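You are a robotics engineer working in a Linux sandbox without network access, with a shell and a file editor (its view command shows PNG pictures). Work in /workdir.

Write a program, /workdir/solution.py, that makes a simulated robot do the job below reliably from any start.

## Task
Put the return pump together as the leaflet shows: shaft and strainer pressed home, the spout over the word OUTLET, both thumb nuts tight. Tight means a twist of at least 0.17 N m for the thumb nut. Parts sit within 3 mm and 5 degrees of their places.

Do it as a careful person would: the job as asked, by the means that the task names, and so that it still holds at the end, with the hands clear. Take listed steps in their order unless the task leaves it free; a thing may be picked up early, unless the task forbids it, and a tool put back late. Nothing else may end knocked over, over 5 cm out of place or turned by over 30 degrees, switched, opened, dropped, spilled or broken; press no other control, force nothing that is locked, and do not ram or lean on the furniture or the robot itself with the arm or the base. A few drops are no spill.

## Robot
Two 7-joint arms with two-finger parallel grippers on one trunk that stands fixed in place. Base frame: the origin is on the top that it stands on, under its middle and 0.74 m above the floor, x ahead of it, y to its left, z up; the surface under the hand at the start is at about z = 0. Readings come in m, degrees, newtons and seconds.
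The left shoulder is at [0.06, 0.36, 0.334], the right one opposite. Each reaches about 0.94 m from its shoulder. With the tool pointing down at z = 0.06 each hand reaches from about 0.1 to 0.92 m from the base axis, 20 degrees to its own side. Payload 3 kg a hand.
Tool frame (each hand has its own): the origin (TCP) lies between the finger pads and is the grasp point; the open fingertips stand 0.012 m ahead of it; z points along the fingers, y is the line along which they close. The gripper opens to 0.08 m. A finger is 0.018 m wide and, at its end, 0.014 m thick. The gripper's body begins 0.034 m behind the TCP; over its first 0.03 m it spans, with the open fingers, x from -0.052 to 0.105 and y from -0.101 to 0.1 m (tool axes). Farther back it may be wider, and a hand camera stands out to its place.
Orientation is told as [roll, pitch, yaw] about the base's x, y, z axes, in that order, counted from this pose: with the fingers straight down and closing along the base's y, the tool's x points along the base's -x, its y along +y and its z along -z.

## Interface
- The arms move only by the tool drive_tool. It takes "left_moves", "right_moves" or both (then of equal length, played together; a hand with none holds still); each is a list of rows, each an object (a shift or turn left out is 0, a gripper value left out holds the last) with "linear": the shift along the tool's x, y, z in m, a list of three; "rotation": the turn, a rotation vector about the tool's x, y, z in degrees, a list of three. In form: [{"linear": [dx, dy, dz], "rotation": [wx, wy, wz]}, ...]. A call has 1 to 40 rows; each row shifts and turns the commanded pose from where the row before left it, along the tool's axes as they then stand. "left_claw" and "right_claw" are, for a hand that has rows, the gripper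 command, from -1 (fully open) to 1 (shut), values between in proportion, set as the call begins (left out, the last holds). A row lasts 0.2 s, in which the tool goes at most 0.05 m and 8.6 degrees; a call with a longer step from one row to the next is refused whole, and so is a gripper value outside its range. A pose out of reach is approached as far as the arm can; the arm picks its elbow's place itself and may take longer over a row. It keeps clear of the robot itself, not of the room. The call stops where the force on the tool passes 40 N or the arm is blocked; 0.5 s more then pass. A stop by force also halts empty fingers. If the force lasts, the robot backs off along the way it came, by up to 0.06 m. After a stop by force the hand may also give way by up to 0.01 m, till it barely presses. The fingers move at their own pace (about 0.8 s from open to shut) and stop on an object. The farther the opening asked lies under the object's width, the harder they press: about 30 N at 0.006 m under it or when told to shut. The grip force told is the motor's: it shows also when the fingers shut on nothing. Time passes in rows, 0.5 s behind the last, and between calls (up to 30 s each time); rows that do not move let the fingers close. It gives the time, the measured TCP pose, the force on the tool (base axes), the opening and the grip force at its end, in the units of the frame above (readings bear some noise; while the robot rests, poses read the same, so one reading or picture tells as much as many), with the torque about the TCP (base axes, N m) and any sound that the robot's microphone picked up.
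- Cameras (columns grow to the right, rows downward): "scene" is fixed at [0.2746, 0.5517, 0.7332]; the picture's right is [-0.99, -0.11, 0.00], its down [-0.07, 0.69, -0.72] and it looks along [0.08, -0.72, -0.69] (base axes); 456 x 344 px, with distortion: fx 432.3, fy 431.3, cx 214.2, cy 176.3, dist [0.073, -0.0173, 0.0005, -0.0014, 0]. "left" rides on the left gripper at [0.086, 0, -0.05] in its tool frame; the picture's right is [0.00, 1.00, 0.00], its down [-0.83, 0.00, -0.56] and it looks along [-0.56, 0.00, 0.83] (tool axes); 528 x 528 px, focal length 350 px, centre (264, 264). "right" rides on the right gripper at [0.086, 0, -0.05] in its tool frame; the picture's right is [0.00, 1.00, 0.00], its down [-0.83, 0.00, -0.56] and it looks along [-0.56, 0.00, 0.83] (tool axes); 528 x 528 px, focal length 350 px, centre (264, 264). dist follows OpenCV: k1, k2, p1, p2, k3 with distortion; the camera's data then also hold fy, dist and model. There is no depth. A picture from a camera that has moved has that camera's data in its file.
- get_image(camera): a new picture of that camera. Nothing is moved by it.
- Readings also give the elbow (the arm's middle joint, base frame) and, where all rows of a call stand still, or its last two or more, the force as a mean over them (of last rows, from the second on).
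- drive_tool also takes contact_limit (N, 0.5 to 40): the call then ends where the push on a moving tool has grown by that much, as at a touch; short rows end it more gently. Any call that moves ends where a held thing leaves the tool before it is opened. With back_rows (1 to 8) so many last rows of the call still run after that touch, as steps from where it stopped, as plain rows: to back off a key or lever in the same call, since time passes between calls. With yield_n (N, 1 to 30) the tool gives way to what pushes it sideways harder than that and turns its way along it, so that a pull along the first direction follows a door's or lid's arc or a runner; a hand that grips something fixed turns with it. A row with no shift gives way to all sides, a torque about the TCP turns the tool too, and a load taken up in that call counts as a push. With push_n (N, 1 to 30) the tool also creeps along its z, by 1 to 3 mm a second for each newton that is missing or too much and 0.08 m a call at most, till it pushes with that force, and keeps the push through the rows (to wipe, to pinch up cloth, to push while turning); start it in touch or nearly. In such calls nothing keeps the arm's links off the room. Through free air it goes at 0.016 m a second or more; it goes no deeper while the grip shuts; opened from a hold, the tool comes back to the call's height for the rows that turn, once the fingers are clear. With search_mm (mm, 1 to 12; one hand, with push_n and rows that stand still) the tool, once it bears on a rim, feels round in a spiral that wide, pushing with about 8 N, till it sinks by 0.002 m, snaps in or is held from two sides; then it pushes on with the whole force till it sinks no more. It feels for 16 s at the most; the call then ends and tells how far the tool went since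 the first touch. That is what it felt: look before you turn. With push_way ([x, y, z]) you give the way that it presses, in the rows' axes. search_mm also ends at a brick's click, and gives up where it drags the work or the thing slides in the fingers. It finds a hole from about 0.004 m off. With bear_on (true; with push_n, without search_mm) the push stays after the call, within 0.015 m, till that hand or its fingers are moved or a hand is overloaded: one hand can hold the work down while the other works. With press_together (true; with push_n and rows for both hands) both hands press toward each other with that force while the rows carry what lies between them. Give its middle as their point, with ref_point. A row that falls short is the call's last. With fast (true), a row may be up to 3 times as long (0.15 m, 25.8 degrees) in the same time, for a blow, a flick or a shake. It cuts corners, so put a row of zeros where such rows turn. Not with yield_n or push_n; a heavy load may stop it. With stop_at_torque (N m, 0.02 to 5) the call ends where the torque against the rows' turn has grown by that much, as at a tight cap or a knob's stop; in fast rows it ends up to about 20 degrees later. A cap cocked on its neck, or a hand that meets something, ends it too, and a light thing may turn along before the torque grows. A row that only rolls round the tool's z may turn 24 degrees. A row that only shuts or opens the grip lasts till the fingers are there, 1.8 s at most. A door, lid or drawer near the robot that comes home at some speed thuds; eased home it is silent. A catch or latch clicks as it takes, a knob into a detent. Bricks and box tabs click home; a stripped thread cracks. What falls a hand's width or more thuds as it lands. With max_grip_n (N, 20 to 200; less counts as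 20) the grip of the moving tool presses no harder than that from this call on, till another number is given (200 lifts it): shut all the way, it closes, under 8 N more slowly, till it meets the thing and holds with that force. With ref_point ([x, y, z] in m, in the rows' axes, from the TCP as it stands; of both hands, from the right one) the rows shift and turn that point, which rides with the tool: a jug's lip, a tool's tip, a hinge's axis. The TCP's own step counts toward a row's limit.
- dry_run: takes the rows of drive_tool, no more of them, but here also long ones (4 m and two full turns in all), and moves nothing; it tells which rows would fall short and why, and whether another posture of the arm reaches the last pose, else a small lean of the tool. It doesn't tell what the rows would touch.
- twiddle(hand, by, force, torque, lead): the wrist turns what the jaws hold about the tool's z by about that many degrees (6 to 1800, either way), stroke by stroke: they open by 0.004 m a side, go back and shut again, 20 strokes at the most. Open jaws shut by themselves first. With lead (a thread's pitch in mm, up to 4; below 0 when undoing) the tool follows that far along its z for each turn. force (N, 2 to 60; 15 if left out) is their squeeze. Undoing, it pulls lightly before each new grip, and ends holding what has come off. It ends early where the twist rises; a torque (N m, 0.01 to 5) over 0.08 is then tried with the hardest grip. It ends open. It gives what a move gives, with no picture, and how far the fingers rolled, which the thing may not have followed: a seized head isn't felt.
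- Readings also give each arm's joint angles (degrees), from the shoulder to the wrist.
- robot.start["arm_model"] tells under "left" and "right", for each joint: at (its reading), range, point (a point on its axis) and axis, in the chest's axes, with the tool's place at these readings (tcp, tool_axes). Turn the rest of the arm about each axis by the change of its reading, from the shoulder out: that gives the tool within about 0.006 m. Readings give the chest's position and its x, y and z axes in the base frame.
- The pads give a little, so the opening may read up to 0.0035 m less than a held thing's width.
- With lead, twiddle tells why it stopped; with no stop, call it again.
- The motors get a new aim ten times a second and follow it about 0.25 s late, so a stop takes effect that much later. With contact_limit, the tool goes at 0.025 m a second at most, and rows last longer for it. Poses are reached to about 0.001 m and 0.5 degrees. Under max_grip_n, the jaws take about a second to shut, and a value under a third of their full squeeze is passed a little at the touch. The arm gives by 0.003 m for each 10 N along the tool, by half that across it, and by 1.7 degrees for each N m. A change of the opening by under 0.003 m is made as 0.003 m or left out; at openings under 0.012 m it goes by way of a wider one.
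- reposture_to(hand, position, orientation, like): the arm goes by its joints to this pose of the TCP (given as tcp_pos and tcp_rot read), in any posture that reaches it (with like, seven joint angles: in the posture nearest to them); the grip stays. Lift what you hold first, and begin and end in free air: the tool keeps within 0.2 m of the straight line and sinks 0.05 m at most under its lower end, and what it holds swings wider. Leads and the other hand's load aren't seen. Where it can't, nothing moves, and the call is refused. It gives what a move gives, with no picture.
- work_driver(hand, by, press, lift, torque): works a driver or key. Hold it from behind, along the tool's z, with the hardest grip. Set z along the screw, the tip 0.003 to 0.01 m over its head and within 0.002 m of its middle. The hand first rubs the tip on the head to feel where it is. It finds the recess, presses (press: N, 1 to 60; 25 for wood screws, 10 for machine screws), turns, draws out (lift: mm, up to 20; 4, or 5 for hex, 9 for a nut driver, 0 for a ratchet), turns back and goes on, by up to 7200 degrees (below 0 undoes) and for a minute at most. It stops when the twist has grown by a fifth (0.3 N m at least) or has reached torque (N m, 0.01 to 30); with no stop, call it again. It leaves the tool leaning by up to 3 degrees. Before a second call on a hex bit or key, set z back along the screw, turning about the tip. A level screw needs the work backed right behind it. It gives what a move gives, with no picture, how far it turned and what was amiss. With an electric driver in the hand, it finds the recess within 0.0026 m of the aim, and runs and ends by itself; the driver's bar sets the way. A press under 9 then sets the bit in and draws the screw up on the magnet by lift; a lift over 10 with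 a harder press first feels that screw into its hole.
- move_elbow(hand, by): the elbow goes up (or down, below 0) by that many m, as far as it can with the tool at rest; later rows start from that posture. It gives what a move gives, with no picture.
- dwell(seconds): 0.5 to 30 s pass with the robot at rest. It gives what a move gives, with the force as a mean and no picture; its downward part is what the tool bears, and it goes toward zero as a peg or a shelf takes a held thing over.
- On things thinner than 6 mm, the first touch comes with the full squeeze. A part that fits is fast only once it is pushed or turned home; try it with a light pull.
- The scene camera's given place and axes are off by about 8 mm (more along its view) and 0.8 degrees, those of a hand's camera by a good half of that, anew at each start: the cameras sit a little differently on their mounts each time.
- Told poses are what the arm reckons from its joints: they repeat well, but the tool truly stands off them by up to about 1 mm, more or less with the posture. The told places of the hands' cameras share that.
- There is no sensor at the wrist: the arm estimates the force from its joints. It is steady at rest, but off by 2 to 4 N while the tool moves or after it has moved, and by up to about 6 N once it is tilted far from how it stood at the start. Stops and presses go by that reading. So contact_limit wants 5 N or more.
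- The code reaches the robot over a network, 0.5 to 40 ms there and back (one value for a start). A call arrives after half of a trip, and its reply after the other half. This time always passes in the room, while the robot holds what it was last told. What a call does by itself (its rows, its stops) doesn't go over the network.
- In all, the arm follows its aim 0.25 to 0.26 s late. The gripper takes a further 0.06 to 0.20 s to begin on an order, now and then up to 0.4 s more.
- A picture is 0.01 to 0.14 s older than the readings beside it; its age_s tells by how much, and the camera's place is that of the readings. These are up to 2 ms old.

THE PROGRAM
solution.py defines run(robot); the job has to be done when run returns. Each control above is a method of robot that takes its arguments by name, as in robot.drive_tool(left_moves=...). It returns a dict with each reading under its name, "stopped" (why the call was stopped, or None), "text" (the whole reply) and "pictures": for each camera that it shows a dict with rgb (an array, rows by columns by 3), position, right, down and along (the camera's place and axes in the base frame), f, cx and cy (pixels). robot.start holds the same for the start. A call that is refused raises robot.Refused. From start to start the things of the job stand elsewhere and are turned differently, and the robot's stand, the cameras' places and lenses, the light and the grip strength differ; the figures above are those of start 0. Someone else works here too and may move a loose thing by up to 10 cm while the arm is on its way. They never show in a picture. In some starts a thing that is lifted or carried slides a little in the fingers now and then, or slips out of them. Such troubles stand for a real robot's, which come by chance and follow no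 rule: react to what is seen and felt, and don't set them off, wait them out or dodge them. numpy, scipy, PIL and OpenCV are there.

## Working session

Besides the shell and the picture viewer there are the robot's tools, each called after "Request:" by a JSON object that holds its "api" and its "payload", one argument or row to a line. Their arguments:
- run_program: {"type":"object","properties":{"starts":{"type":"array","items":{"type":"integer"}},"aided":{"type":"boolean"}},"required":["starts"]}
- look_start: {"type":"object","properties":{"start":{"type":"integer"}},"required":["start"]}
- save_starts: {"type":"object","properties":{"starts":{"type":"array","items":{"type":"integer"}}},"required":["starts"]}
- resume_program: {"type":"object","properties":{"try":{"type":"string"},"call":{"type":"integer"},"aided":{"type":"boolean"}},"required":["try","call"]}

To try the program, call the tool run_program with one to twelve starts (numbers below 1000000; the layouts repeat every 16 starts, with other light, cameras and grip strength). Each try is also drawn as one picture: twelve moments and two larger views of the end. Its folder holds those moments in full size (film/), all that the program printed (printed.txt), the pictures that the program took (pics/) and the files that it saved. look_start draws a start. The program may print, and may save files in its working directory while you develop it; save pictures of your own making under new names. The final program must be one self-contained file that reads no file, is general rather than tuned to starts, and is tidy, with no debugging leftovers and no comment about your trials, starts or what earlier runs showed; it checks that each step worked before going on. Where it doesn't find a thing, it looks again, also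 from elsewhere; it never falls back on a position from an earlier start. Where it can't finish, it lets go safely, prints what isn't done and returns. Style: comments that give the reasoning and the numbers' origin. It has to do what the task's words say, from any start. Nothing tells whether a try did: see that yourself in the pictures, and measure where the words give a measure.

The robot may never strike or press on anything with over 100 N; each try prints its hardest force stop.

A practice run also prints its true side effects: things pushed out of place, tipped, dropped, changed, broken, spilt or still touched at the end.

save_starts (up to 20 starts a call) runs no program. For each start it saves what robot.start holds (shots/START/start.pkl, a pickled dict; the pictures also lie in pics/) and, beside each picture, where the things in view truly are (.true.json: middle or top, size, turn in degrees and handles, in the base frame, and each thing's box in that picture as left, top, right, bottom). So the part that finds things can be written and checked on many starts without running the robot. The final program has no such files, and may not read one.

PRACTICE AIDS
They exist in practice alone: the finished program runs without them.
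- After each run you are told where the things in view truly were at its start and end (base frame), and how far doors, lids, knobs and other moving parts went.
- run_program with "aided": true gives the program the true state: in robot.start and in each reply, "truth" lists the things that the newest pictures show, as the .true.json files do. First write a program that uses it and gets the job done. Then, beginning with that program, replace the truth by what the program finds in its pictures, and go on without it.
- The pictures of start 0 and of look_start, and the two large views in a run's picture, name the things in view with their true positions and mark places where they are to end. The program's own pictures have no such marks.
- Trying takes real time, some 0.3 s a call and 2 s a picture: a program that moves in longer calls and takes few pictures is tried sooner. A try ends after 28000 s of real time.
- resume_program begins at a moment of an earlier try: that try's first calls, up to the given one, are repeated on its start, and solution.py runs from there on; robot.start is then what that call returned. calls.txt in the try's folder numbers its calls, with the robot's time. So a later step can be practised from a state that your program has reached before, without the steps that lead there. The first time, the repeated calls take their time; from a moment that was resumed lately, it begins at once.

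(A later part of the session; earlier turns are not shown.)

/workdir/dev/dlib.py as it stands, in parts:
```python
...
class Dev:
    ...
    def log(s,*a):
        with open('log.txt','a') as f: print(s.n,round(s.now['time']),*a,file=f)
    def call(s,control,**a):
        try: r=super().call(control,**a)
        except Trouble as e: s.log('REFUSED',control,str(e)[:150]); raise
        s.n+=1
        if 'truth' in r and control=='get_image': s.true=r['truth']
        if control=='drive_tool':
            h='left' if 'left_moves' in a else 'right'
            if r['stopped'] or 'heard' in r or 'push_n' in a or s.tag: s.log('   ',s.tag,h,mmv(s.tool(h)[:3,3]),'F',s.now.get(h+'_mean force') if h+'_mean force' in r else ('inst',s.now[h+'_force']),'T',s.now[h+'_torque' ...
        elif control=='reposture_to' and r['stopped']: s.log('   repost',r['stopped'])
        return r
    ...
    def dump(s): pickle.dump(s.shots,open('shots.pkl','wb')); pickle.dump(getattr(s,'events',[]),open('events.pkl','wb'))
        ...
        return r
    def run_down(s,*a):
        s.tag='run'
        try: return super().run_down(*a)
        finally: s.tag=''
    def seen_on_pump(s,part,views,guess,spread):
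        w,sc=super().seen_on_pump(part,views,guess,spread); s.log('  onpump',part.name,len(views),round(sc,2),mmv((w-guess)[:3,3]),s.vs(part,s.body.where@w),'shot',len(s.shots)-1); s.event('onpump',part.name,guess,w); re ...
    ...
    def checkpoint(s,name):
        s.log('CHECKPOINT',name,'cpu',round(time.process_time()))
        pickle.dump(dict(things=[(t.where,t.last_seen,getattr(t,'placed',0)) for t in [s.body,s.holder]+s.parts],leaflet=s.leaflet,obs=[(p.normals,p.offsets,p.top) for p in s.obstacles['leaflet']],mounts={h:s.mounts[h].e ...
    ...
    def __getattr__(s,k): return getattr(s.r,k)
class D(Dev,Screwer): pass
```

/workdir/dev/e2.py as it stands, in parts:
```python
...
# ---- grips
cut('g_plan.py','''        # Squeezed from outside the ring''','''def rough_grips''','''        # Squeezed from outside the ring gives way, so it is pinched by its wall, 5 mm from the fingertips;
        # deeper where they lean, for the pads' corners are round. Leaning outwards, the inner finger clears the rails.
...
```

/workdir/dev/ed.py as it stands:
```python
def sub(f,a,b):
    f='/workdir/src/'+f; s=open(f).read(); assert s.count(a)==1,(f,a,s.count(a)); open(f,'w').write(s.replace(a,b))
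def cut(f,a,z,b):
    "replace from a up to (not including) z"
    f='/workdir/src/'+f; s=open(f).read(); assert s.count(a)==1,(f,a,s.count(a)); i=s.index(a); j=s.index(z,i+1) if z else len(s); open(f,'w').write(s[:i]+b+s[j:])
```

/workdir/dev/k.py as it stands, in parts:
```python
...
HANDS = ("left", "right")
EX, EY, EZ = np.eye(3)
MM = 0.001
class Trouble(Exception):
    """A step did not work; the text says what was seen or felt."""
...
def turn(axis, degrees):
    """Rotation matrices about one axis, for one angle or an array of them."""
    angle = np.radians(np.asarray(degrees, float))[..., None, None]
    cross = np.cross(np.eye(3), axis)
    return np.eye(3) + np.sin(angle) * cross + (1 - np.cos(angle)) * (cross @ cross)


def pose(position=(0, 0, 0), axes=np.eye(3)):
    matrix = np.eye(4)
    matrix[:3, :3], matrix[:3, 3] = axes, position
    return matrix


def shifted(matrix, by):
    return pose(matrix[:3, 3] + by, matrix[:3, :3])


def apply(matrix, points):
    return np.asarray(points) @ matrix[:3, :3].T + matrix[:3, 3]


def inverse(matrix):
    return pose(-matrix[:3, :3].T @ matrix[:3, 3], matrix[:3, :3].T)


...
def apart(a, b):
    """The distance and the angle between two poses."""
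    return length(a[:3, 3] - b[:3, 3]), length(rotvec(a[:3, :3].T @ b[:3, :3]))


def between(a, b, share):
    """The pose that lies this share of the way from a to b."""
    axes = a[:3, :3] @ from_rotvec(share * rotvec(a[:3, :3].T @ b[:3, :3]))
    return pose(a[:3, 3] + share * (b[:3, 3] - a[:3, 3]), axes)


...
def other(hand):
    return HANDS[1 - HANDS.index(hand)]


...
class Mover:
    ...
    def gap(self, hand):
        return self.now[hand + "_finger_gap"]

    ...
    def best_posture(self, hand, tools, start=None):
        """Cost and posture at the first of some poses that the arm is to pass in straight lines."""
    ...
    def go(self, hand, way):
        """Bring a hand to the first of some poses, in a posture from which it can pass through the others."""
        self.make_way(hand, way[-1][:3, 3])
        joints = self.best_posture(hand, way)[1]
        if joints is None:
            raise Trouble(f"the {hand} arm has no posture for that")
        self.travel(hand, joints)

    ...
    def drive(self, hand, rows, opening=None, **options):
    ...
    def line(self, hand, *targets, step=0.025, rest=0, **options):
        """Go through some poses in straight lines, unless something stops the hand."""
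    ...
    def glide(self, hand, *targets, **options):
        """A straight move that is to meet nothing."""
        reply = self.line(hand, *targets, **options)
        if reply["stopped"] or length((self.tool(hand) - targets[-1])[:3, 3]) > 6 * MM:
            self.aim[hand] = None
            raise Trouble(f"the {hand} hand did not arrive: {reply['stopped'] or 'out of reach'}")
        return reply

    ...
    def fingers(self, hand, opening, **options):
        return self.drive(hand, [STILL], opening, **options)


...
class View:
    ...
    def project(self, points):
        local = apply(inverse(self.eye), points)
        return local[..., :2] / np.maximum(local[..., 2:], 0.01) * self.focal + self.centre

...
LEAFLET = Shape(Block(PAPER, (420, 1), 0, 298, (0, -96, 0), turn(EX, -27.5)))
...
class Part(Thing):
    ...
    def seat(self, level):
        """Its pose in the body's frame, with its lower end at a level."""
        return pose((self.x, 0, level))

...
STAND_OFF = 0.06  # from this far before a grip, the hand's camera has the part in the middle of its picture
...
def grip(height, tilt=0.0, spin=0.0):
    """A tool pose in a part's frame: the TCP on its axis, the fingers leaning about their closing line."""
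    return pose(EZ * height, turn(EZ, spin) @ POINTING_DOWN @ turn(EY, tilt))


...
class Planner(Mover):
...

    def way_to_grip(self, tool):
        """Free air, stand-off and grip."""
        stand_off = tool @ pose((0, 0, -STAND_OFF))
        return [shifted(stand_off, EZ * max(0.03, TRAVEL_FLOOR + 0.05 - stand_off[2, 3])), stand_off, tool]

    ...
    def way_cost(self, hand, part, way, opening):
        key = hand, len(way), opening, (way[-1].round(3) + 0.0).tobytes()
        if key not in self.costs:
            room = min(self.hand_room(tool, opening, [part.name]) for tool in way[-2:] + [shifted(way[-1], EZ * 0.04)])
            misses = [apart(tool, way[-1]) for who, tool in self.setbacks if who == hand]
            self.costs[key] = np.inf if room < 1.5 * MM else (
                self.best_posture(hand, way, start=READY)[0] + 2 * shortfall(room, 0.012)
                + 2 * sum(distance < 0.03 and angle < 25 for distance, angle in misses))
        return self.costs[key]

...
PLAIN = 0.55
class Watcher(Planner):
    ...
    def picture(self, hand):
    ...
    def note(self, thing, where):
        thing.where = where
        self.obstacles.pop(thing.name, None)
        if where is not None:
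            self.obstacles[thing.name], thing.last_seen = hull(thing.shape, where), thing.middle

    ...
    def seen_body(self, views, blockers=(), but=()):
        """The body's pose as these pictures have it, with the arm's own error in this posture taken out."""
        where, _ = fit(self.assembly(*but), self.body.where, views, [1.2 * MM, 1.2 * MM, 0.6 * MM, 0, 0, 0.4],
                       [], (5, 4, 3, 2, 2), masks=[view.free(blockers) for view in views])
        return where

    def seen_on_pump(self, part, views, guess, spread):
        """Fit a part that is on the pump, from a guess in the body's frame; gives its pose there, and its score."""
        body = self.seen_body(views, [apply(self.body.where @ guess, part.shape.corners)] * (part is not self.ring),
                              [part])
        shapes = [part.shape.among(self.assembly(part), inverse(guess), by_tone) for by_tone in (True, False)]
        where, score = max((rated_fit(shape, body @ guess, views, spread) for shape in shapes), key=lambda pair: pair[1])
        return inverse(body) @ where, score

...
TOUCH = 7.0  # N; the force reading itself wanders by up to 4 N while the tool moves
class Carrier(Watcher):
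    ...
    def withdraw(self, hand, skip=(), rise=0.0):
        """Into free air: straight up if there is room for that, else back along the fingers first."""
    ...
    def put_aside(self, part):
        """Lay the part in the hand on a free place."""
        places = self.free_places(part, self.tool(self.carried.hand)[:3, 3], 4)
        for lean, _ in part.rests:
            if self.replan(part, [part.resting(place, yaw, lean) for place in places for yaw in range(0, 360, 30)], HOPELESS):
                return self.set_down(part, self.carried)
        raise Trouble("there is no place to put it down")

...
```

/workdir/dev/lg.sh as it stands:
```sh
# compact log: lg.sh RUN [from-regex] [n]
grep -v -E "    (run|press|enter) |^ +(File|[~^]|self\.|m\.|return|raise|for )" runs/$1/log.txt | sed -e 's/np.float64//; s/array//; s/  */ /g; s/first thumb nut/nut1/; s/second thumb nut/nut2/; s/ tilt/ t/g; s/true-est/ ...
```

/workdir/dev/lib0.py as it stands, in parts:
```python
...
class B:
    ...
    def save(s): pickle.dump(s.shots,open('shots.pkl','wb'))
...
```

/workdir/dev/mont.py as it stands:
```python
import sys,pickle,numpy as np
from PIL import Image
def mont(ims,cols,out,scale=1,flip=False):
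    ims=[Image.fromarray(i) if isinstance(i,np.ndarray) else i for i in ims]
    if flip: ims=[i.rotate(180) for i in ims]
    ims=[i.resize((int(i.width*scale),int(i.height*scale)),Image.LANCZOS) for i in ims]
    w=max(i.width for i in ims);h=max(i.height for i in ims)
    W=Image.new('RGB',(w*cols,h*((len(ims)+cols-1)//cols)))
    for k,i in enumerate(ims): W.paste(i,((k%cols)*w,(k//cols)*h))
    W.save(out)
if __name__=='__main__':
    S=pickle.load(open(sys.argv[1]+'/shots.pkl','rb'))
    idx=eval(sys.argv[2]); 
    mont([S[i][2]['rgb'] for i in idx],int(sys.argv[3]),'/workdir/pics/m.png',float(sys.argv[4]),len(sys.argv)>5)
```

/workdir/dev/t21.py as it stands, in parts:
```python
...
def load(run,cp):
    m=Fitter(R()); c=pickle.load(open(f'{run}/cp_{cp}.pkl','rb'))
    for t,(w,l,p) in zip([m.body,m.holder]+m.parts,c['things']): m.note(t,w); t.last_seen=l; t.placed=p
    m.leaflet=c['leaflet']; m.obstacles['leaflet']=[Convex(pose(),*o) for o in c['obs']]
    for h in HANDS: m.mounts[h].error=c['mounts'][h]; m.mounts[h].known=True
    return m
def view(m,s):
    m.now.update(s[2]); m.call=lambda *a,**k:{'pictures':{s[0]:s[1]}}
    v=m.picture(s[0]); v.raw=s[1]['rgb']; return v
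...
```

```bash
cd /workdir
python - <<'E'
import pickle,glob
for f in sorted(glob.glob('/workdir/runs/03[78]_*/shots.pkl')):
    s=pickle.load(open(f,'rb'))
    print(f,sorted({(h,round(r[h+'_grasp_force'])) for h,p,r,*_ in s if r[h+'_grasp_force']>5}))
E
sh dev/lg.sh 038_start13 "CHECKPOINT look" 60 190
```

```text
/workdir/runs/037_start1/shots.pkl [('right', 31)]
/workdir/runs/037_start3/shots.pkl [('left', 37), ('right', 37), ('right', 38)]
/workdir/runs/037_start5/shots.pkl []
/workdir/runs/037_start7/shots.pkl [('left', 44), ('right', 44)]
/workdir/runs/038_start1/shots.pkl [('left', 30), ('left', 31), ('right', 31)]
/workdir/runs/038_start13/shots.pkl [('left', 36), ('left', 37), ('right', 37)]
/workdir/runs/038_start3/shots.pkl [('left', 37), ('right', 37)]
/workdir/runs/038_start5/shots.pkl [('left', 30), ('right', 30), ('right', 31)]
/workdir/runs/038_start7/shots.pkl [('left', 44), ('right', 44)]
/workdir/runs/038_start9/shots.pkl [('left', 30), ('left', 31), ('right', 31)]
86 125 CHECKPOINT look cpu 37
86 125 PLAN shaft [242.1 565. 51.4] ((2.5), 'left', 'tilt', 45, 'camera up', 'w', 6, '', ([290.8, 180.3, 30.8]))
94 166 refit shaft 0.63 est [242. 565.1 51.4] t 0.0 | err [-0. -0.1 -0.4] t 0 z [0.01, 0.092] shot 18
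94 166 refit seal ring 0.97 est [183.9 492.4 21.5] t 0.0 | err [ 0.1 -0.4 -0.5] t 0 z [0.019, 0.023] shot 18
97 168 refit shaft 0.53 est [242.1 565.1 51.4] t 0.0 | err [-0.1 -0.1 -0.4] t 0 z [0.01, 0.092] shot 19
99 174 shut left 0.0049 [242.5 565. 91.8]
102 178 TAKE gap 0.0046
112 189 inhand 1 0.29 est [291.1 180.5 144. ] t 0.2 | err [-0.1 0.5 -1. ] t 1 z [0.102, 0.184] moved(tool) [-0. 0.1 -0. ] [-0. -0. -0.] pump [-0.8 -0.6 -0.1] shot 20
122 209 inhand 2 0.79 est [291.1 180.4 144.5] t 0.1 | err [-0.1 0.6 -1.5] t 1 z [0.102, 0.184] moved(tool) [ 0.3 0.2 -0.1] [-0.1 0.1 -0.1] pump [-0.8 -0.6 -0.1] shot 21
124 218 ENTER False level 50.2 off [0.9 0. ]
126 223 inhand 1 0.29 est [290. 179.8 145.8] t 0.2 | err [ 0. 0.2 -0.8] t 1 z [0.104, 0.186] moved(tool) [-0.1 -0. -0.1] [ 0. -0.1 0. ] pump [-0.9 -0.4 -0.1] shot 22
136 243 inhand 2 0.88 est [289.9 179.8 145.7] t 0.2 | err [ 0.1 0.2 -0.7] t 1 z [0.103, 0.186] moved(tool) [-0.1 -0. -0.2] [-0. -0.2 -0. ] pump [-0.9 -0.4 -0.1] shot 23
139 253 ENTER False level 51.7 off [-0.7 0.1]
141 257 inhand 1 0.3 est [289. 179.6 147.1] t 0.3 | err [-0. 0.4 -1.1] t 1 z [0.105, 0.187] moved(tool) [-0. -0.1 -0. ] [0. 0. 0.] pump [-1. -0.4 -0.1] shot 24
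151 278 inhand 2 0.81 est [289.1 179.6 146.9] t 0.3 | err [-0.1 0.4 -0.9] t 1 z [0.105, 0.187] moved(tool) [-0.2 -0.1 -0.1] [ 0.1 -0.1 0.1] pump [-1. -0.4 -0.1] shot 25
154 288 ENTER False level 53.0 off [0.3 0.2]
155 292 TROUBLE shaft it does not go onto its seat ['mount']
162 298 inhand 1 0.08 est [284. 184.7 146.8] t 11.1 | err [ 7. -3.7 -3.8] t 1 z [0.102, 0.184] moved(tool) [ 2.5 -0. -2.7] [ 0. -11.2 0. ] pump [-1.2 -0.9 -0.3] shot 26
176 328 inhand 2 0.82 est [291. 180.5 143.9] t 0.5 | err [-0. 0.5 -0.9] t 1 z [0.102, 0.184] moved(tool) [-0.3 -0. -0.2] [ 0. -0.5 0. ] pump [-1.2 -0.9 -0.3] shot 27
180 341 ENTER True level 36.1 off [0.3 0.1]
186 350 PRESS True level 30.0
191 354 onpump shaft 1 1.0 [-0.2 0.2 0.1] est [291. 180.4 71.9] t 0.2 | err [-1. -0.4 -0.9] t 0 z [0.03, 0.112] shot 28
191 354 CHECKPOINT 0 cpu 50
191 354 PLAN impeller [258.8 357. 32.8] ((1.8), 'right', 'tilt', 15, 'camera down', 'w', 38, '', ([290.8, 180.3, 44.3]))
201 379 refit impeller 0.65 est [258.2 355.9 33.1] t 0.0 | err [-0.2 -0.9 -0.1] t 0 z [0.0, 0.066] shot 29
201 379 refit seal ring 0.87 est [184.6 493.3 21.6] t 0.0 | err [-0.6 -0.3 -0.6] t 0 z [0.019, 0.023] shot 29
204 380 refit impeller 0.56 est [257. 356.8 33.7] t 0.0 | err [ 1. -1.8 -0.7] t 0 z [0.0, 0.066] shot 30
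206 386 shut right 0.0371 [256.9 357.1 65.1]
209 389 TAKE gap 0.0371
217 395 inhand 1 0.66 est [291.3 178.3 158.4] t 0.2 | err [-1.3 -0.3 -1.4] t 0 z [0.124, 0.19] moved(tool) [ 1.7 -0.6 -1.3] [-0.3 -0.1 0.1] pump [ 0.2 0. -0. ] shot 31
225 407 ENTER False level 109.7 off [0.2 0.4]
226 409 right [289.8 182.6 186.9] F ('inst', [1.2, 1.1, -2.8]) T -0.19 gap 0.0371 pop 
227 409 inhand 1 0.65 est [290.6 180.1 156.8] t 0.4 | err [-0.6 -0.1 -1.8] t 0 z [0.122, 0.188] moved(tool) [ 0.6 0. -0.7] [-0.1 0.4 0. ] pump [ 0.2 0.3 -0. ] shot 32
237 427 inhand 2 0.65 est [290.6 180.5 156.7] t 0.3 | err [-0.6 -0.5 -1.7] t 0 z [0.122, 0.188] moved(tool) [ 0.3 0.1 -0.3] [-0.1 0.3 0. ] pump [ 0.2 0.3 -0. ] shot 33
246 456 ENTER True level 105.4 off [-3.4 0.8]
271 500 PRESS True level 41.7
272 502 right [288.9 183.1 105.8] F ('inst', [1.2, 1.2, 4.1]) T 0.01 gap 0.0371 pop 
273 503 right [288.8 182.9 105.3] F [-1.47, 0.68, -1.66] T -0.03 gap 0.0479 snap 
276 505 onpump impeller 1 0.93 [ 0.5 -0.5 -1.5] est [290.3 180.3 75.3] t 0.8 | err [-1.3 -0.3 -2.3] t 1 z [0.04, 0.107] shot 34
276 505 CHECKPOINT 1 cpu 56
276 505 PLAN seal ring [184.4 492.5 21.6] None
276 505 TROUBLE seal ring no grip on it is in reach ['reach']
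284 549 onpump seal ring 1 0.0 [ 0. 0. -0.] est [290.8 180.3 87.3] t 0.0 | err [-106.8 312.7 -66.3] t 0 z [0.019, 0.023] shot 35
284 549 refit seal ring 0.99 est [184.6 492.8 21.2] t 0.0 | err [-0.6 0.2 -0.2] t 0 z [0.019, 0.023] shot 35
284 549 spot seal ring est [184.6 492.8 21.2] t 0.0 | err [-0.6 0.2 -0.2] t 0 z [0.019, 0.023]
284 549 PLAN seal ring [184.6 492.8 21.2] None
284 549 TROUBLE seal ring no grip on it is in reach ['reach']
287 580 onpump seal ring 1 0.0 [ 0. 0. -0.] est [290.8 180.3 87.3] t 0.0 | err [-106.8 312.7 -66.3] t 0 z [0.019, 0.023] shot 36
287 580 refit seal ring 0.99 est [184.7 492.7 21.2] t 0.0 | err [-0.7 0.3 -0.2] t 0 z [0.019, 0.023] shot 36
287 580 spot seal ring est [184.7 492.7 21.2] t 0.0 | err [-0.7 0.3 -0.2] t 0 z [0.019, 0.023]
287 580 PLAN seal ring [184.7 492.7 21.2] None
287 580 TROUBLE seal ring no grip on it is in reach ['reach']
290 612 onpump seal ring 1 0.0 [ 0. 0. -0.] est [290.8 180.3 87.3] t 0.0 | err [-106.8 312.7 -66.3] t 0 z [0.019, 0.023] shot 37
290 612 refit seal ring 0.99 est [184.7 492.8 21.2] t 0.0 | err [-0.7 0.2 -0.2] t 0 z [0.019, 0.023] shot 37
290 612 spot seal ring est [184.7 492.8 21.2] t 0.0 | err [-0.7 0.2 -0.2] t 0 z [0.019, 0.023]
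290 612 PLAN seal ring [184.7 492.8 21.2] None
290 612 TROUBLE seal ring no grip on it is in reach ['reach']
293 643 onpump seal ring 1 0.0 [ 0. 0. -0.] est [290.8 180.3 87.3] t 0.0 | err [-106.8 312.7 -66.3] t 0 z [0.019, 0.023] shot 38
293 643 refit seal ring 1.0 est [184.6 492.7 21.2] t 0.0 | err [-0.6 0.3 -0.2] t 0 z [0.019, 0.023] shot 38
293 643 spot seal ring est [184.6 492.7 21.2] t 0.0 | err [-0.6 0.3 -0.2] t 0 z [0.019, 0.023]
```

```bash
cd /workdir; awk '$1>=122 && $1<=186' runs/038_start13/log.txt | grep -E "enter|press" | cut -c1-200; python - <<'E'
import pickle
s=pickle.load(open('/workdir/runs/038_start13/shots.pkl','rb'))
for k in (20,22,24,26): print(s[k][2]['left_joint angles'],s[k][2]['left_tcp_rot'])
E
```

```text
123 210     enter left [290.2 180.3 184.1] F ('inst', [-1.6, 2.4, -0.2]) T 0.24 gap 0.0046   
124 218     enter left [290.9 179.7 132. ] F [-0.33, 0.51, 0.05] T 0.34 gap 0.0046   
137 244     enter left [289.1 179.6 187. ] F ('inst', [-0.5, 1.2, 0.0]) T 0.25 gap 0.0046   
138 252     enter left [289.3 179.9 133.4] F [-0.46, 1.38, 0.29] T 0.16 gap 0.0046   
139 253     enter left [289.3 179.9 133.4] F [-0.5, 1.45, 0.37] T 0.15 gap 0.0046   
152 279     enter left [290.1 180.6 189.8] F ('inst', [-0.1, 1.9, -0.1]) T 0.18 gap 0.0046   
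153 287     enter left [290.1 180.1 134.7] F ('inst', [-1.0, -0.4, 1.5]) T 0.28 gap 0.0046   
154 288     enter left [290.1 180.1 134.8] F [-0.99, -0.39, 1.44] T 0.27 gap 0.0046   
177 330     enter left [290.8 178.9 183.4] F ('inst', [-0.2, -0.1, 1.2]) T 0.3 gap 0.0046   
178 338     enter left [291.6 178.4 128.5] F [-1.2, 0.42, 1.31] T 0.22 gap 0.0046   
179 339     enter left [290.3 179.  128.5] F ('inst', [-1.2, 1.5, 0.8]) T 0.31 gap 0.0046   
180 341     enter left [290.2 179.3 117.7] F [-1.31, 0.87, 2.32] T 0.31 gap 0.0046   
181 343     press left [290.3 179.1 114.1] F [-1.43, 1.76, 0.92] T 0.38 gap 0.0046   
182 345     press left [290.5 179.1 113. ] F [0.43, 1.22, 2.31] T 0.36 gap 0.0046   
183 346     press left [290.6 179.  112.9] F [0.09, 1.46, 4.07] T 0.37 gap 0.0046   
184 347     press left [290.8 178.9 112.8] F [-0.23, 1.82, 7.88] T 0.37 gap 0.0046   
185 349     press left [291.  178.5 112.6] F [-1.12, 2.17, 11.83] T 0.34 gap 0.0046   
186 350     press left [290.8 179.  111.6] F [-2.47, 0.62, 13.76] T 0.27 gap 0.0046  snap 
[22.4, -1.6, 22.3, 145.1, -10.3, 80.4, -9.7] [-0.2, 44.9, -60.0]
[29.2, -1.8, 15.7, 145.2, -10.2, 80.6, -9.5] [-0.2, 44.8, -60.0]
[29.0, -2.1, 16.0, 145.2, -10.0, 80.7, -9.5] [-0.2, 44.8, -60.0]
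[40.8, -0.2, -5.6, 143.5, 3.9, 81.9, 3.6] [0.3, 45.4, -29.4]
```

```bash
cd /workdir; ls pics dev | head -100
```

```text
dev:
E0_left.npy
ba.py
build.sh
d.sh
dlib.py
e1.py
e2.py
e3.py
e4.py
e5.py
ed.py
k.py
lg.sh
lib0.py
mont.py
show.py
t1.py
t10.py
t11.py
t12.py
t13.py
t14.py
t15.py
t16.py
t2.py
t20.py
t21.py
t22.py
t23.py
t24.py
t25.py
t3.py
t4.py
t5.py
t6.py
t7.py
t8.py
t9.py
truth.py
util.py
vz.py
x.sh
x0_left.npy
x0_right.npy
x1.py
x2.py
x3.py
x4.py
x5.py
x6.py
x7.py
xlib.py

pics:
a.png
all_scene.png
m.png
```

```bash
cd /workdir; cat dev/t21.py; cat dev/util.py; ls runs/001_start0/pics runs/002_start0/pics 2>/dev/null | head -40
```

```text
from util import *
import sys
class R:
    start=ST; Refused=Exception
def load(run,cp):
    m=Fitter(R()); c=pickle.load(open(f'{run}/cp_{cp}.pkl','rb'))
    for t,(w,l,p) in zip([m.body,m.holder]+m.parts,c['things']): m.note(t,w); t.last_seen=l; t.placed=p
    m.leaflet=c['leaflet']; m.obstacles['leaflet']=[Convex(pose(),*o) for o in c['obs']]
    for h in HANDS: m.mounts[h].error=c['mounts'][h]; m.mounts[h].known=True
    return m
def view(m,s):
    m.now.update(s[2]); m.call=lambda *a,**k:{'pictures':{s[0]:s[1]}}
    v=m.picture(s[0]); v.raw=s[1]['rgb']; return v
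def vs(s,part,where):
    c=apply(where,part.shape.middle); T=[t for t in s[2]['truth'] if part.name.split()[-1] in t['name']]
    if not T: return 'no truth'
    t=min(T,key=lambda t:length(c-t['centre']))
    return f"err {((t['centre']-c)*1000).round(1)} tilt {angle_between(where[:3,2],EZ):.1f}/{t['tilt']}"
NAMES=[p.name for p in pump_parts()]
if __name__=='__main__':
  ims=[]
  for run in sys.argv[1:]:
    S=pickle.load(open(run+'/shots.pkl','rb')); E=pickle.load(open(run+'/events.pkl','rb'))
    for e in E:
        if e[2]!='inhand': continue
        n,ns,_,name,prior,w,nv,pump=e[:8]; k=NAMES.index(name)
        m=load(run,'look' if k==0 else str(k-1)); part=m.parts[k]; m.pump=pump
        views=[view(m,s) for s in S[ns-nv:ns]]; hand=S[ns-nv][0]
        if nv>1:
            body=m.seen_body(views[1:],[apply(prior,part.shape.corners)]); views[1].told=pump@inverse(body)@views[1].told
        plan=Plan(0,hand,inverse(prior)@m.tool(hand))
        out=f'{run[-6:]} {ns} {name[:12]} prior {vs(S[ns-1],part,prior)}'
        for c in range(1,nv+1):
            t=time.time(); w,sc=m.seen_in_hand(part,plan,views[:c]); out+=f' | {sc:.2f} {vs(S[ns-1],part,w)}'
        print(out,f'{time.time()-t:.1f}s')
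        sh=part.shape.among(m.assembly(),inverse(w)@pump,False)
        ims+=[draw(v,[(sh,w)],300) for v in views]
  mont(ims[:24],6,'../pics/m.png')
import sys,pickle,json,glob,time
from k import *
from mont import mont
np.set_printoptions(suppress=True,linewidth=170)
ST=pickle.load(open('/workdir/shots/0/start.pkl','rb'))
ARMS={h:Arm(h,ST) for h in HANDS}
SPH=unit(np.array([n for n in itertools.product((-1,0,1),repeat=3) if any(n)],float))
def mkview(s,mounts):
    h,p,now=s[:3]
    T=pose(now[h+'_tcp_pos'],Rotation.from_euler('xyz',now[h+'_tcp_rot'],degrees=True).as_matrix()@POINTING_DOWN)
    balls=[c+1.05*r*SPH for a in HANDS for c,r,l in zip(ARMS[a].balls(np.array(now[a+'_joint angles']))[0],BALL_RADIUS,BALL_LINK) if a!=h or l<=3]
    v=View(p,mounts[h],T,now[h+'_finger_gap'],balls); v.raw=p['rgb']; v.hand=h; return v
def draw(v,items,zoom=3,half=None,gamma=0.7,reach=2):
    c=v.project(apply(items[0][1],items[0][0].middle)); pts=v.project(apply(items[0][1],items[0][0].corners))
    half=half or int(abs(pts-c).max())+8; zoom=zoom if zoom<20 else zoom/(2*half)
    M=np.array([[zoom,0,(half-c[0])*zoom],[0,zoom,(half-c[1])*zoom]]); n=int(2*half*zoom)
    im=cv2.warpAffine((255*(v.raw/255.)**gamma).astype(np.uint8),M,(n,n),flags=cv2.INTER_CUBIC)
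    for sh,T in items:
        P,px,N,t=v.outline(sh,T,3.0)
        if not len(P): continue
        o,w=v.edges_near(px,N,t,reach)
        for p,a,b in zip(px@M[:,:2].T+M[:,2],o,w):
            cv2.circle(im,(int(p[0]*16),int(p[1]*16)),14,(0,255,0) if b>0.12 and abs(a)<0.7 else (255,0,0),-1,cv2.LINE_AA,4)
    return im
def plane(v,o,ex,ey,xr,yr,ppm=6,gamma=0.55,grid=10):
    import vz
    class C: pass
    c=C(); c.proj=v.project; c.rgb=v.raw
    return vz.plane(c,o,ex,ey,xr,yr,ppm,gamma,grid)
def cost(sh,T,views,blockers=()):
    tot=n=0
    for v in views:
        if not hasattr(v,'m'): v.m=v.free(blockers,0.3)
        P,px,N,t=v.outline(sh,T,2.5); s=v.sample(v.m,px)>0.99
        if s.sum()<5: continue
        o,w=v.edges_near(px[s],N[s],t[s],2); tot+=(w*np.exp(-0.5*(o/0.6)**2)).sum(); n+=len(w)
    return -tot/n
def tune(make,p,T,views,spread,rounds=3,mount=None,step=0.35):
    p=dict(p)
    for r in range(rounds):
        for v in views:
            if not hasattr(v,'told0'): v.told0=v.told.copy()
            v.told=v.told0.copy()
        T,s=fit(make(p),T,views,spread,mount=mount)
        for v in views:
            U,_=fit(make(p),T,[v],[.0006]*3+[0,0,0],reaches=(3,2,2)); v.told=shifted(v.told,(T-U)[:3,3])
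        for k in p:
            d=np.array([-2,-1,0,1,2])*step; c=[cost(make({**p,k:p[k]+x}),T,views) for x in d]
            a=np.polyfit(d,c,2); p[k]=round(float(p[k]+(np.clip(-a[1]/2/a[0],d[0],d[-1]) if a[0]>0 else d[np.argmin(c)])),2)
        print(round(s,3),round(cost(make(p),T,views),3),p,(T[:3,3]*1000).round(2),rotvec(T[:3,:3]).round(2))
    return p,T
runs/002_start0/pics:
000_left.json
000_left.png
000_right.json
000_right.png
000_scene.json
000_scene.png
003_left.json
003_left.png
006_left.json
006_left.png
008_left.json
008_left.png
010_left.json
010_left.png
012_left.json
012_left.png
```

```bash
cd /workdir/dev; python - <<'E'
from t21 import *
best=[]
for run in sorted(glob.glob('../runs/038_*')):
    m=load(run,'look'); S=pickle.load(open(run+'/shots.pkl','rb'))
    F=m.leaflet@LEAFLET.solids[0].frame
    C=apply(F,[(-.21,0,.298),(.21,0,.298),(.21,0,0),(-.21,0,0)])
    for s in S:
        v=view(m,s); px=v.project(C)
        if (apply(inverse(v.eye),C)[:,2]>0.05).all() and px.min()>-20 and px.max()<548: best.append((cv2.contourArea(px.astype(np.float32)),run,v,px))
best.sort(key=lambda b:-b[0]); a,run,v,px=best[0]; print(a,run)
H=cv2.getPerspectiveTransform(px.astype(np.float32),np.float32([(0,0),(1000,0),(1000,710),(0,710)]))
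from PIL import Image
Image.fromarray(cv2.warpPerspective(np.asarray(v.raw,np.uint8),H,(1000,710),flags=cv2.INTER_CUBIC)).save('../pics/m.png')
E
```

```text
59827.34922465918 ../runs/038_start13
```

View /workdir/pics/m.png

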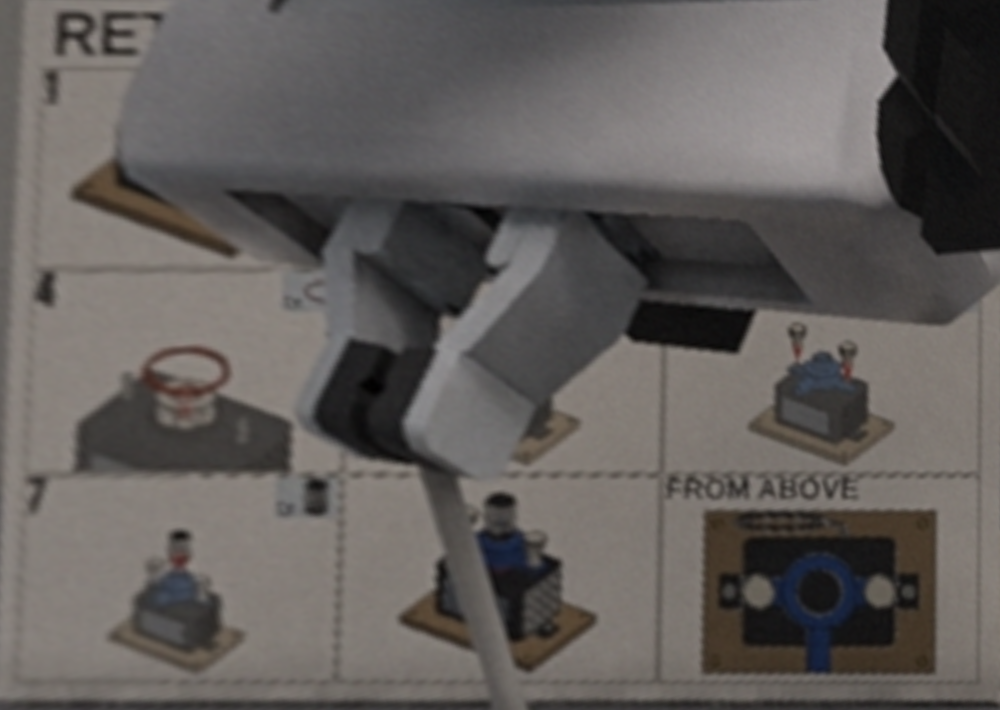

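```bash
cd /workdir; cat > src/k_screw.py <<'E'
# ------------------------------------------------------------------ the thumb nuts
PITCH = 1.0 * MM  # from how far a nut sinks with each turn
# The fingers close across the line of the studs; rolled further than this they would meet the cover's intake.
SWING = 50
# 0.17 N m is asked for, and joint friction falsifies the reading by up to 0.08 N m.
TIGHT = 0.28
HEAD_OPENING = 0.036


class Screwer(Fitter):
    def reach_nut(self, nut):
        """Bring open fingers down round a nut's head; gives the hand and its pose in the middle of a stroke."""
        options = []
        for hand, spin in itertools.product(HANDS, (0, 180)):
            held = grip(32 * MM, 0, spin)
            rolls = [nut.where @ held @ pose(axes=turn(EZ, roll)) for roll in (-SWING, 0, SWING, 0)]
            way = [shifted(rolls[-1], EZ * STAND_OFF)] + rolls
            options.append((self.best_posture(hand, way)[0] + 2 * self.misses(hand, way[-1]), hand, held, way))
        _, hand, held, way = min(options, key=lambda option: option[0])
        self.setbacks.append((hand, way[-1]))  # until the work on the nut is done
        self.go(hand, way)
        self.glide(hand, way[0], opening=HEAD_OPENING)
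        tool = self.seen_body([self.picture(hand)]) @ inverse(self.body.where) @ nut.where @ held
        self.line(hand, shifted(tool, EZ * STAND_OFF), tool, step=4 * MM, contact_limit=TOUCH + 3)
        if apart(self.tool(hand), tool)[0] > 3 * MM:
            raise Trouble("the fingers met something beside it")
        return hand, tool

    def leave_nut(self, nut, hand, middle):
        self.glide(hand, middle)
        self.withdraw(hand, [nut.name], rise=STAND_OFF)
        self.setbacks.pop()

    def grip_nut(self, hand, middle):
        """Roll back with open fingers, and shut them for the next stroke."""
        self.glide(hand, middle @ pose(axes=turn(EZ, -SWING)))
        self.fingers(hand, 0)
        if not 0.02 < self.gap(hand) < 0.027:
            raise Trouble("it is not between the fingers")

    def roll(self, hand, degrees, step, **options):
        count = int(np.ceil(degrees / step))
        return self.drive(hand, [{"linear": [0, 0, 0], "rotation": [0, 0, degrees / count]}] * count, **options)

    def twist(self, hand):
        """The torque that holds the hand back from rolling clockwise."""
        return -self.tool(hand)[:3, 2] @ self.now[hand + "_torque"]

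    def run_down(self, nut):
        """Spin a nut down its stud until it all but touches the cover, which one nut alone would tip."""
        hand, middle = self.reach_nut(nut)
        sinking = PITCH * 2 * SWING / 360
        for _ in range(int((nut.where[2, 3] - nut.seated) / sinking)):
            self.grip_nut(hand, middle)
            stopped = self.roll(hand, 2 * SWING, 20, stop_at_torque=TIGHT + 0.1)["stopped"]
            self.fingers(hand, HEAD_OPENING)
            if not stopped:
                middle = shifted(middle, -EZ * sinking)
                self.note(nut, shifted(nut.where, -EZ * sinking))
        self.leave_nut(nut, hand, middle)
        where, score = self.seen_on_pump(nut, [self.picture(hand)], nut.seat(nut.where[2, 3]), [MM, MM, 2 * MM, 2, 2, 0])
        if score > PLAIN and where[2, 3] > nut.seated + 2 * MM:
            self.note(nut, self.body.where @ nut.seat(where[2, 3]))
            raise Trouble("it has not run down its stud")

    def felt_stroke(self, hand, enough=np.inf):
        """Roll on in small steps; gives the twist after each, for only at rest is the reading steady."""
        twists = []
        while len(twists) < 2 * SWING / 10 and max(twists, default=-np.inf) < enough:
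            if self.roll(hand, 10, 5)["stopped"]:
                raise Trouble("the fingers met something beside it")
            twists.append(self.twist(hand))
        return np.array(twists)

    def tighten(self, nut):
        """Turn a nut until it holds the fingers back by the wanted twist, or they slip round its head."""
        hand, middle = self.reach_nut(nut)
        self.glide(hand, middle @ pose(axes=turn(EZ, -SWING)))
        idle = np.median(self.felt_stroke(hand))  # what friction alone reads in this posture
        peaks = []
        for _ in range(12):
            self.grip_nut(hand, middle)
            peaks.append(self.felt_stroke(hand, idle + TIGHT).max() - idle)
            held = self.twist(hand)
            self.fingers(hand, HEAD_OPENING)
            # What goes away as the fingers open was truly the nut's.
            if (peaks[-1] > TIGHT and held - self.twist(hand) > 0.2) or sum(peak > 0.22 for peak in peaks) > 1:
                self.note(nut, self.body.where @ nut.seat(nut.seated))
                return self.leave_nut(nut, hand, middle)
        raise Trouble("it does not come tight")

    def work_nut(self, work, nut):
        """Try some work on a nut up to three times, letting go in between."""
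        for _ in range(3):
            try:
                return work(nut)
            except Trouble as trouble:
                print(f"{nut.name}: {trouble}")
                self.hands_off()
        raise Trouble(f"the {nut.name} could not be tightened")

    def hands_off(self):
        for hand in HANDS:
            if self.tool(hand)[2, 3] < 0.15 and not len(self.load[hand]):
                self.fingers(hand, max(self.gap(hand), HEAD_OPENING))
                self.withdraw(hand, rise=STAND_OFF)


E
cat > src/z_run.py <<'E'
# ------------------------------------------------------------------ the whole job
class Assembler(Screwer):
    def __init__(self, robot):
        super().__init__(robot)
        self.tight = []

    def assemble(self):
        self.look_round()
        for part in (self.shaft, self.impeller, self.ring, self.cover):
            self.fit_part(part)
        for nut in self.nuts:
            self.fit_part(nut)
            self.work_nut(self.run_down, nut)
        # The cover rocks on its seal, so the nut that was tightened first is tried again after the other.
        for nut in self.nuts[::-1] + self.nuts[1:]:
            self.work_nut(self.tighten, nut)
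            self.tight.append(nut)
        self.fit_part(self.strainer)

    def stand_back(self):
        """Put down what is still held, and take both hands away from the work."""
        if self.carried:
            self.put_aside(next(part for part in self.parts if not part.placed))
        for hand in HANDS:
            self.withdraw(hand, rise=0.03)

    def left_undone(self):
        return ([f"{part.name} not fitted" for part in self.parts if not part.placed]
                + [f"{nut.name} not tight" for nut in self.nuts if nut not in self.tight])


def run(robot):
    assembler = Assembler(robot)
    for work in (assembler.assemble, assembler.stand_back):
        try:
            work()
        except Trouble as trouble:
            print(f"Stopped: {trouble}")
    undone = assembler.left_undone()
    print("Not done: " + ", ".join(undone) if undone else "The pump is assembled.")
E
cd dev; python - <<'E'
from ed import *
sub('g_plan.py','''            misses = [apart(tool, way[-1]) for who, tool in self.setbacks if who == hand]
''','')
sub('g_plan.py','''                + 2 * sum(distance < 0.03 and angle < 25 for distance, angle in misses))''','''                + 2 * self.misses(hand, way[-1]))''')
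sub('g_plan.py','''    def way_to_grip(self, tool):''','''    def misses(self, hand, tool):
        """How often much the same pose of this hand has not worked out."""
        gaps = [apart(failed, tool) for who, failed in self.setbacks if who == hand]
        return sum(distance < 0.03 and angle < 25 for distance, angle in gaps)

    def way_to_grip(self, tool):''')
E
cd ..; cat > dev/d.sh <<'E'
cd /workdir; cat src/[a-y]_*.py > dev/k.py; cat src/*.py dev/dlib.py dev/$1.py > solution.py; python -c "import solution"
E
python - <<'E'
s=open('/workdir/dev/dlib.py').read()
s=s.replace("class D(Dev,Screwer): pass","class D(Dev,Assembler): pass")
s=s.replace("""    def run_down(s,*a):
        s.tag='run'
        try: return super().run_down(*a)
        finally: s.tag=''
""","""    def nuts_true(s): return [(t['centre'][2],t['tilt'],t.get('yaw')) for t in s.true if 'nut' in t['name'] or 'cover' in t['name']]
    def run_down(s,nut):
        s.tag='run'
        try: return super().run_down(nut)
        except Trouble as e: s.log('TROUBLE',nut.name,e); raise
        finally: s.tag=''; s.log('RUNDOWN',nut.name,s.nuts_true()); s.checkpoint(f'{s.parts.index(nut)}d')
    def tighten(s,nut):
        s.tag='run'
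        try: return super().tighten(nut)
        except Trouble as e: s.log('TROUBLE',nut.name,e); raise
        finally:
            s.tag=''
            if s.true: s.picture(s.hand_used)
            s.log('TIGHTEN',nut.name,s.nuts_true()); s.checkpoint(f't{len(s.tight)}')
    def felt_stroke(s,hand,enough=np.inf):
        t=super().felt_stroke(hand,enough); s.hand_used=hand; s.log('  stroke',hand,round(enough,2),t.round(2).tolist()); return t
    def look_round(s):
        super().look_round(); s.checkpoint('look')
    def fit_part(s,part):
        super().fit_part(part); s.checkpoint(str(s.parts.index(part)))
""")
s=s.replace("if r['stopped'] or 'heard' in r or 'push_n' in a or s.tag: s.log('   ',s.tag,h","if r['stopped'] or 'heard' in r or 'push_n' in a or s.tag: s.log('   ','!' if r['stopped'] or 'heard' in r else '',s.tag,h")
open('/workdir/dev/dlib.py','w').write(s)
E
cat > dev/x5.py <<'E'
def run(robot):
    m=D(robot)
    for work in (m.assemble,m.stand_back):
        try: work()
        except Exception as e: m.log(traceback.format_exc()); print('FAILED',repr(e))
    m.log('END',m.left_undone(),'cpu',round(time.process_time())); print(m.left_undone() or 'done'); m.dump()
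E
cat > dev/lg.sh <<'E'
# compact log: lg.sh RUN [from-regex] [n] [width]
grep -v -E "^[0-9]+ [0-9]+ +(run|press|enter) |^ +(File|[~^]|self\.|m\.|return|raise|for )" runs/$1/log.txt | sed -e 's/np.float64//; s/array//; s/  */ /g; s/first thumb nut/nut1/; s/second thumb nut/nut2/; s/ tilt/ t/g; s/true-est/err/' | awk -v p="${2:-CHECKPOINT look}" '$0~p{f=1} f' | head -${3:-200} | cut -c1-${4:-170}
E
sh dev/d.sh x5; cat dev/t25.py
```

```text
from t21 import *
for run in sys.argv[1:]:
    m=load(run,'1'); p=m.ring; out=[]
    for h in HANDS: m.now[h+'_joint angles']=PARKED
    print(run,p.middle.round(3),round(heading(p.where[:3,0])))
    for phi in range(0,360,15):
      for flip in (1,-1):
        for tilt in range(-45,46,15):
          for roll in (-15,0,15,25):
            held=grip(p.grip_at,tilt,phi+90*flip)
            held=pose(held[:3,1]*-flip*RING.solids[0].radius)@held@pose(axes=turn(EX,-flip*roll))@pose((0,0,-0.007))
            T=p.where@held; low=apply(T,TIPS)[:,2].min(); T=shifted(T,EZ*max(0,0.013-low))
            way=m.way_to_grip(T)
            room=min(m.hand_room(t,o,[p.name]) for t in way[-2:] for o in (0.016,0.004))
            if room<0: continue
            for h in HANDS:
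                c=m.best_posture(h,way,READY)[0]
                if c<20: out.append((round(c+lean_cost(T,False),1),h,'phi',round(heading(held[:3,3]+held[:3,2]*0.007)),'tilt',tilt,'roll',roll,'room',round(room*1000,1)))
    for o in sorted(out)[:10]: print('  ',*o)
```

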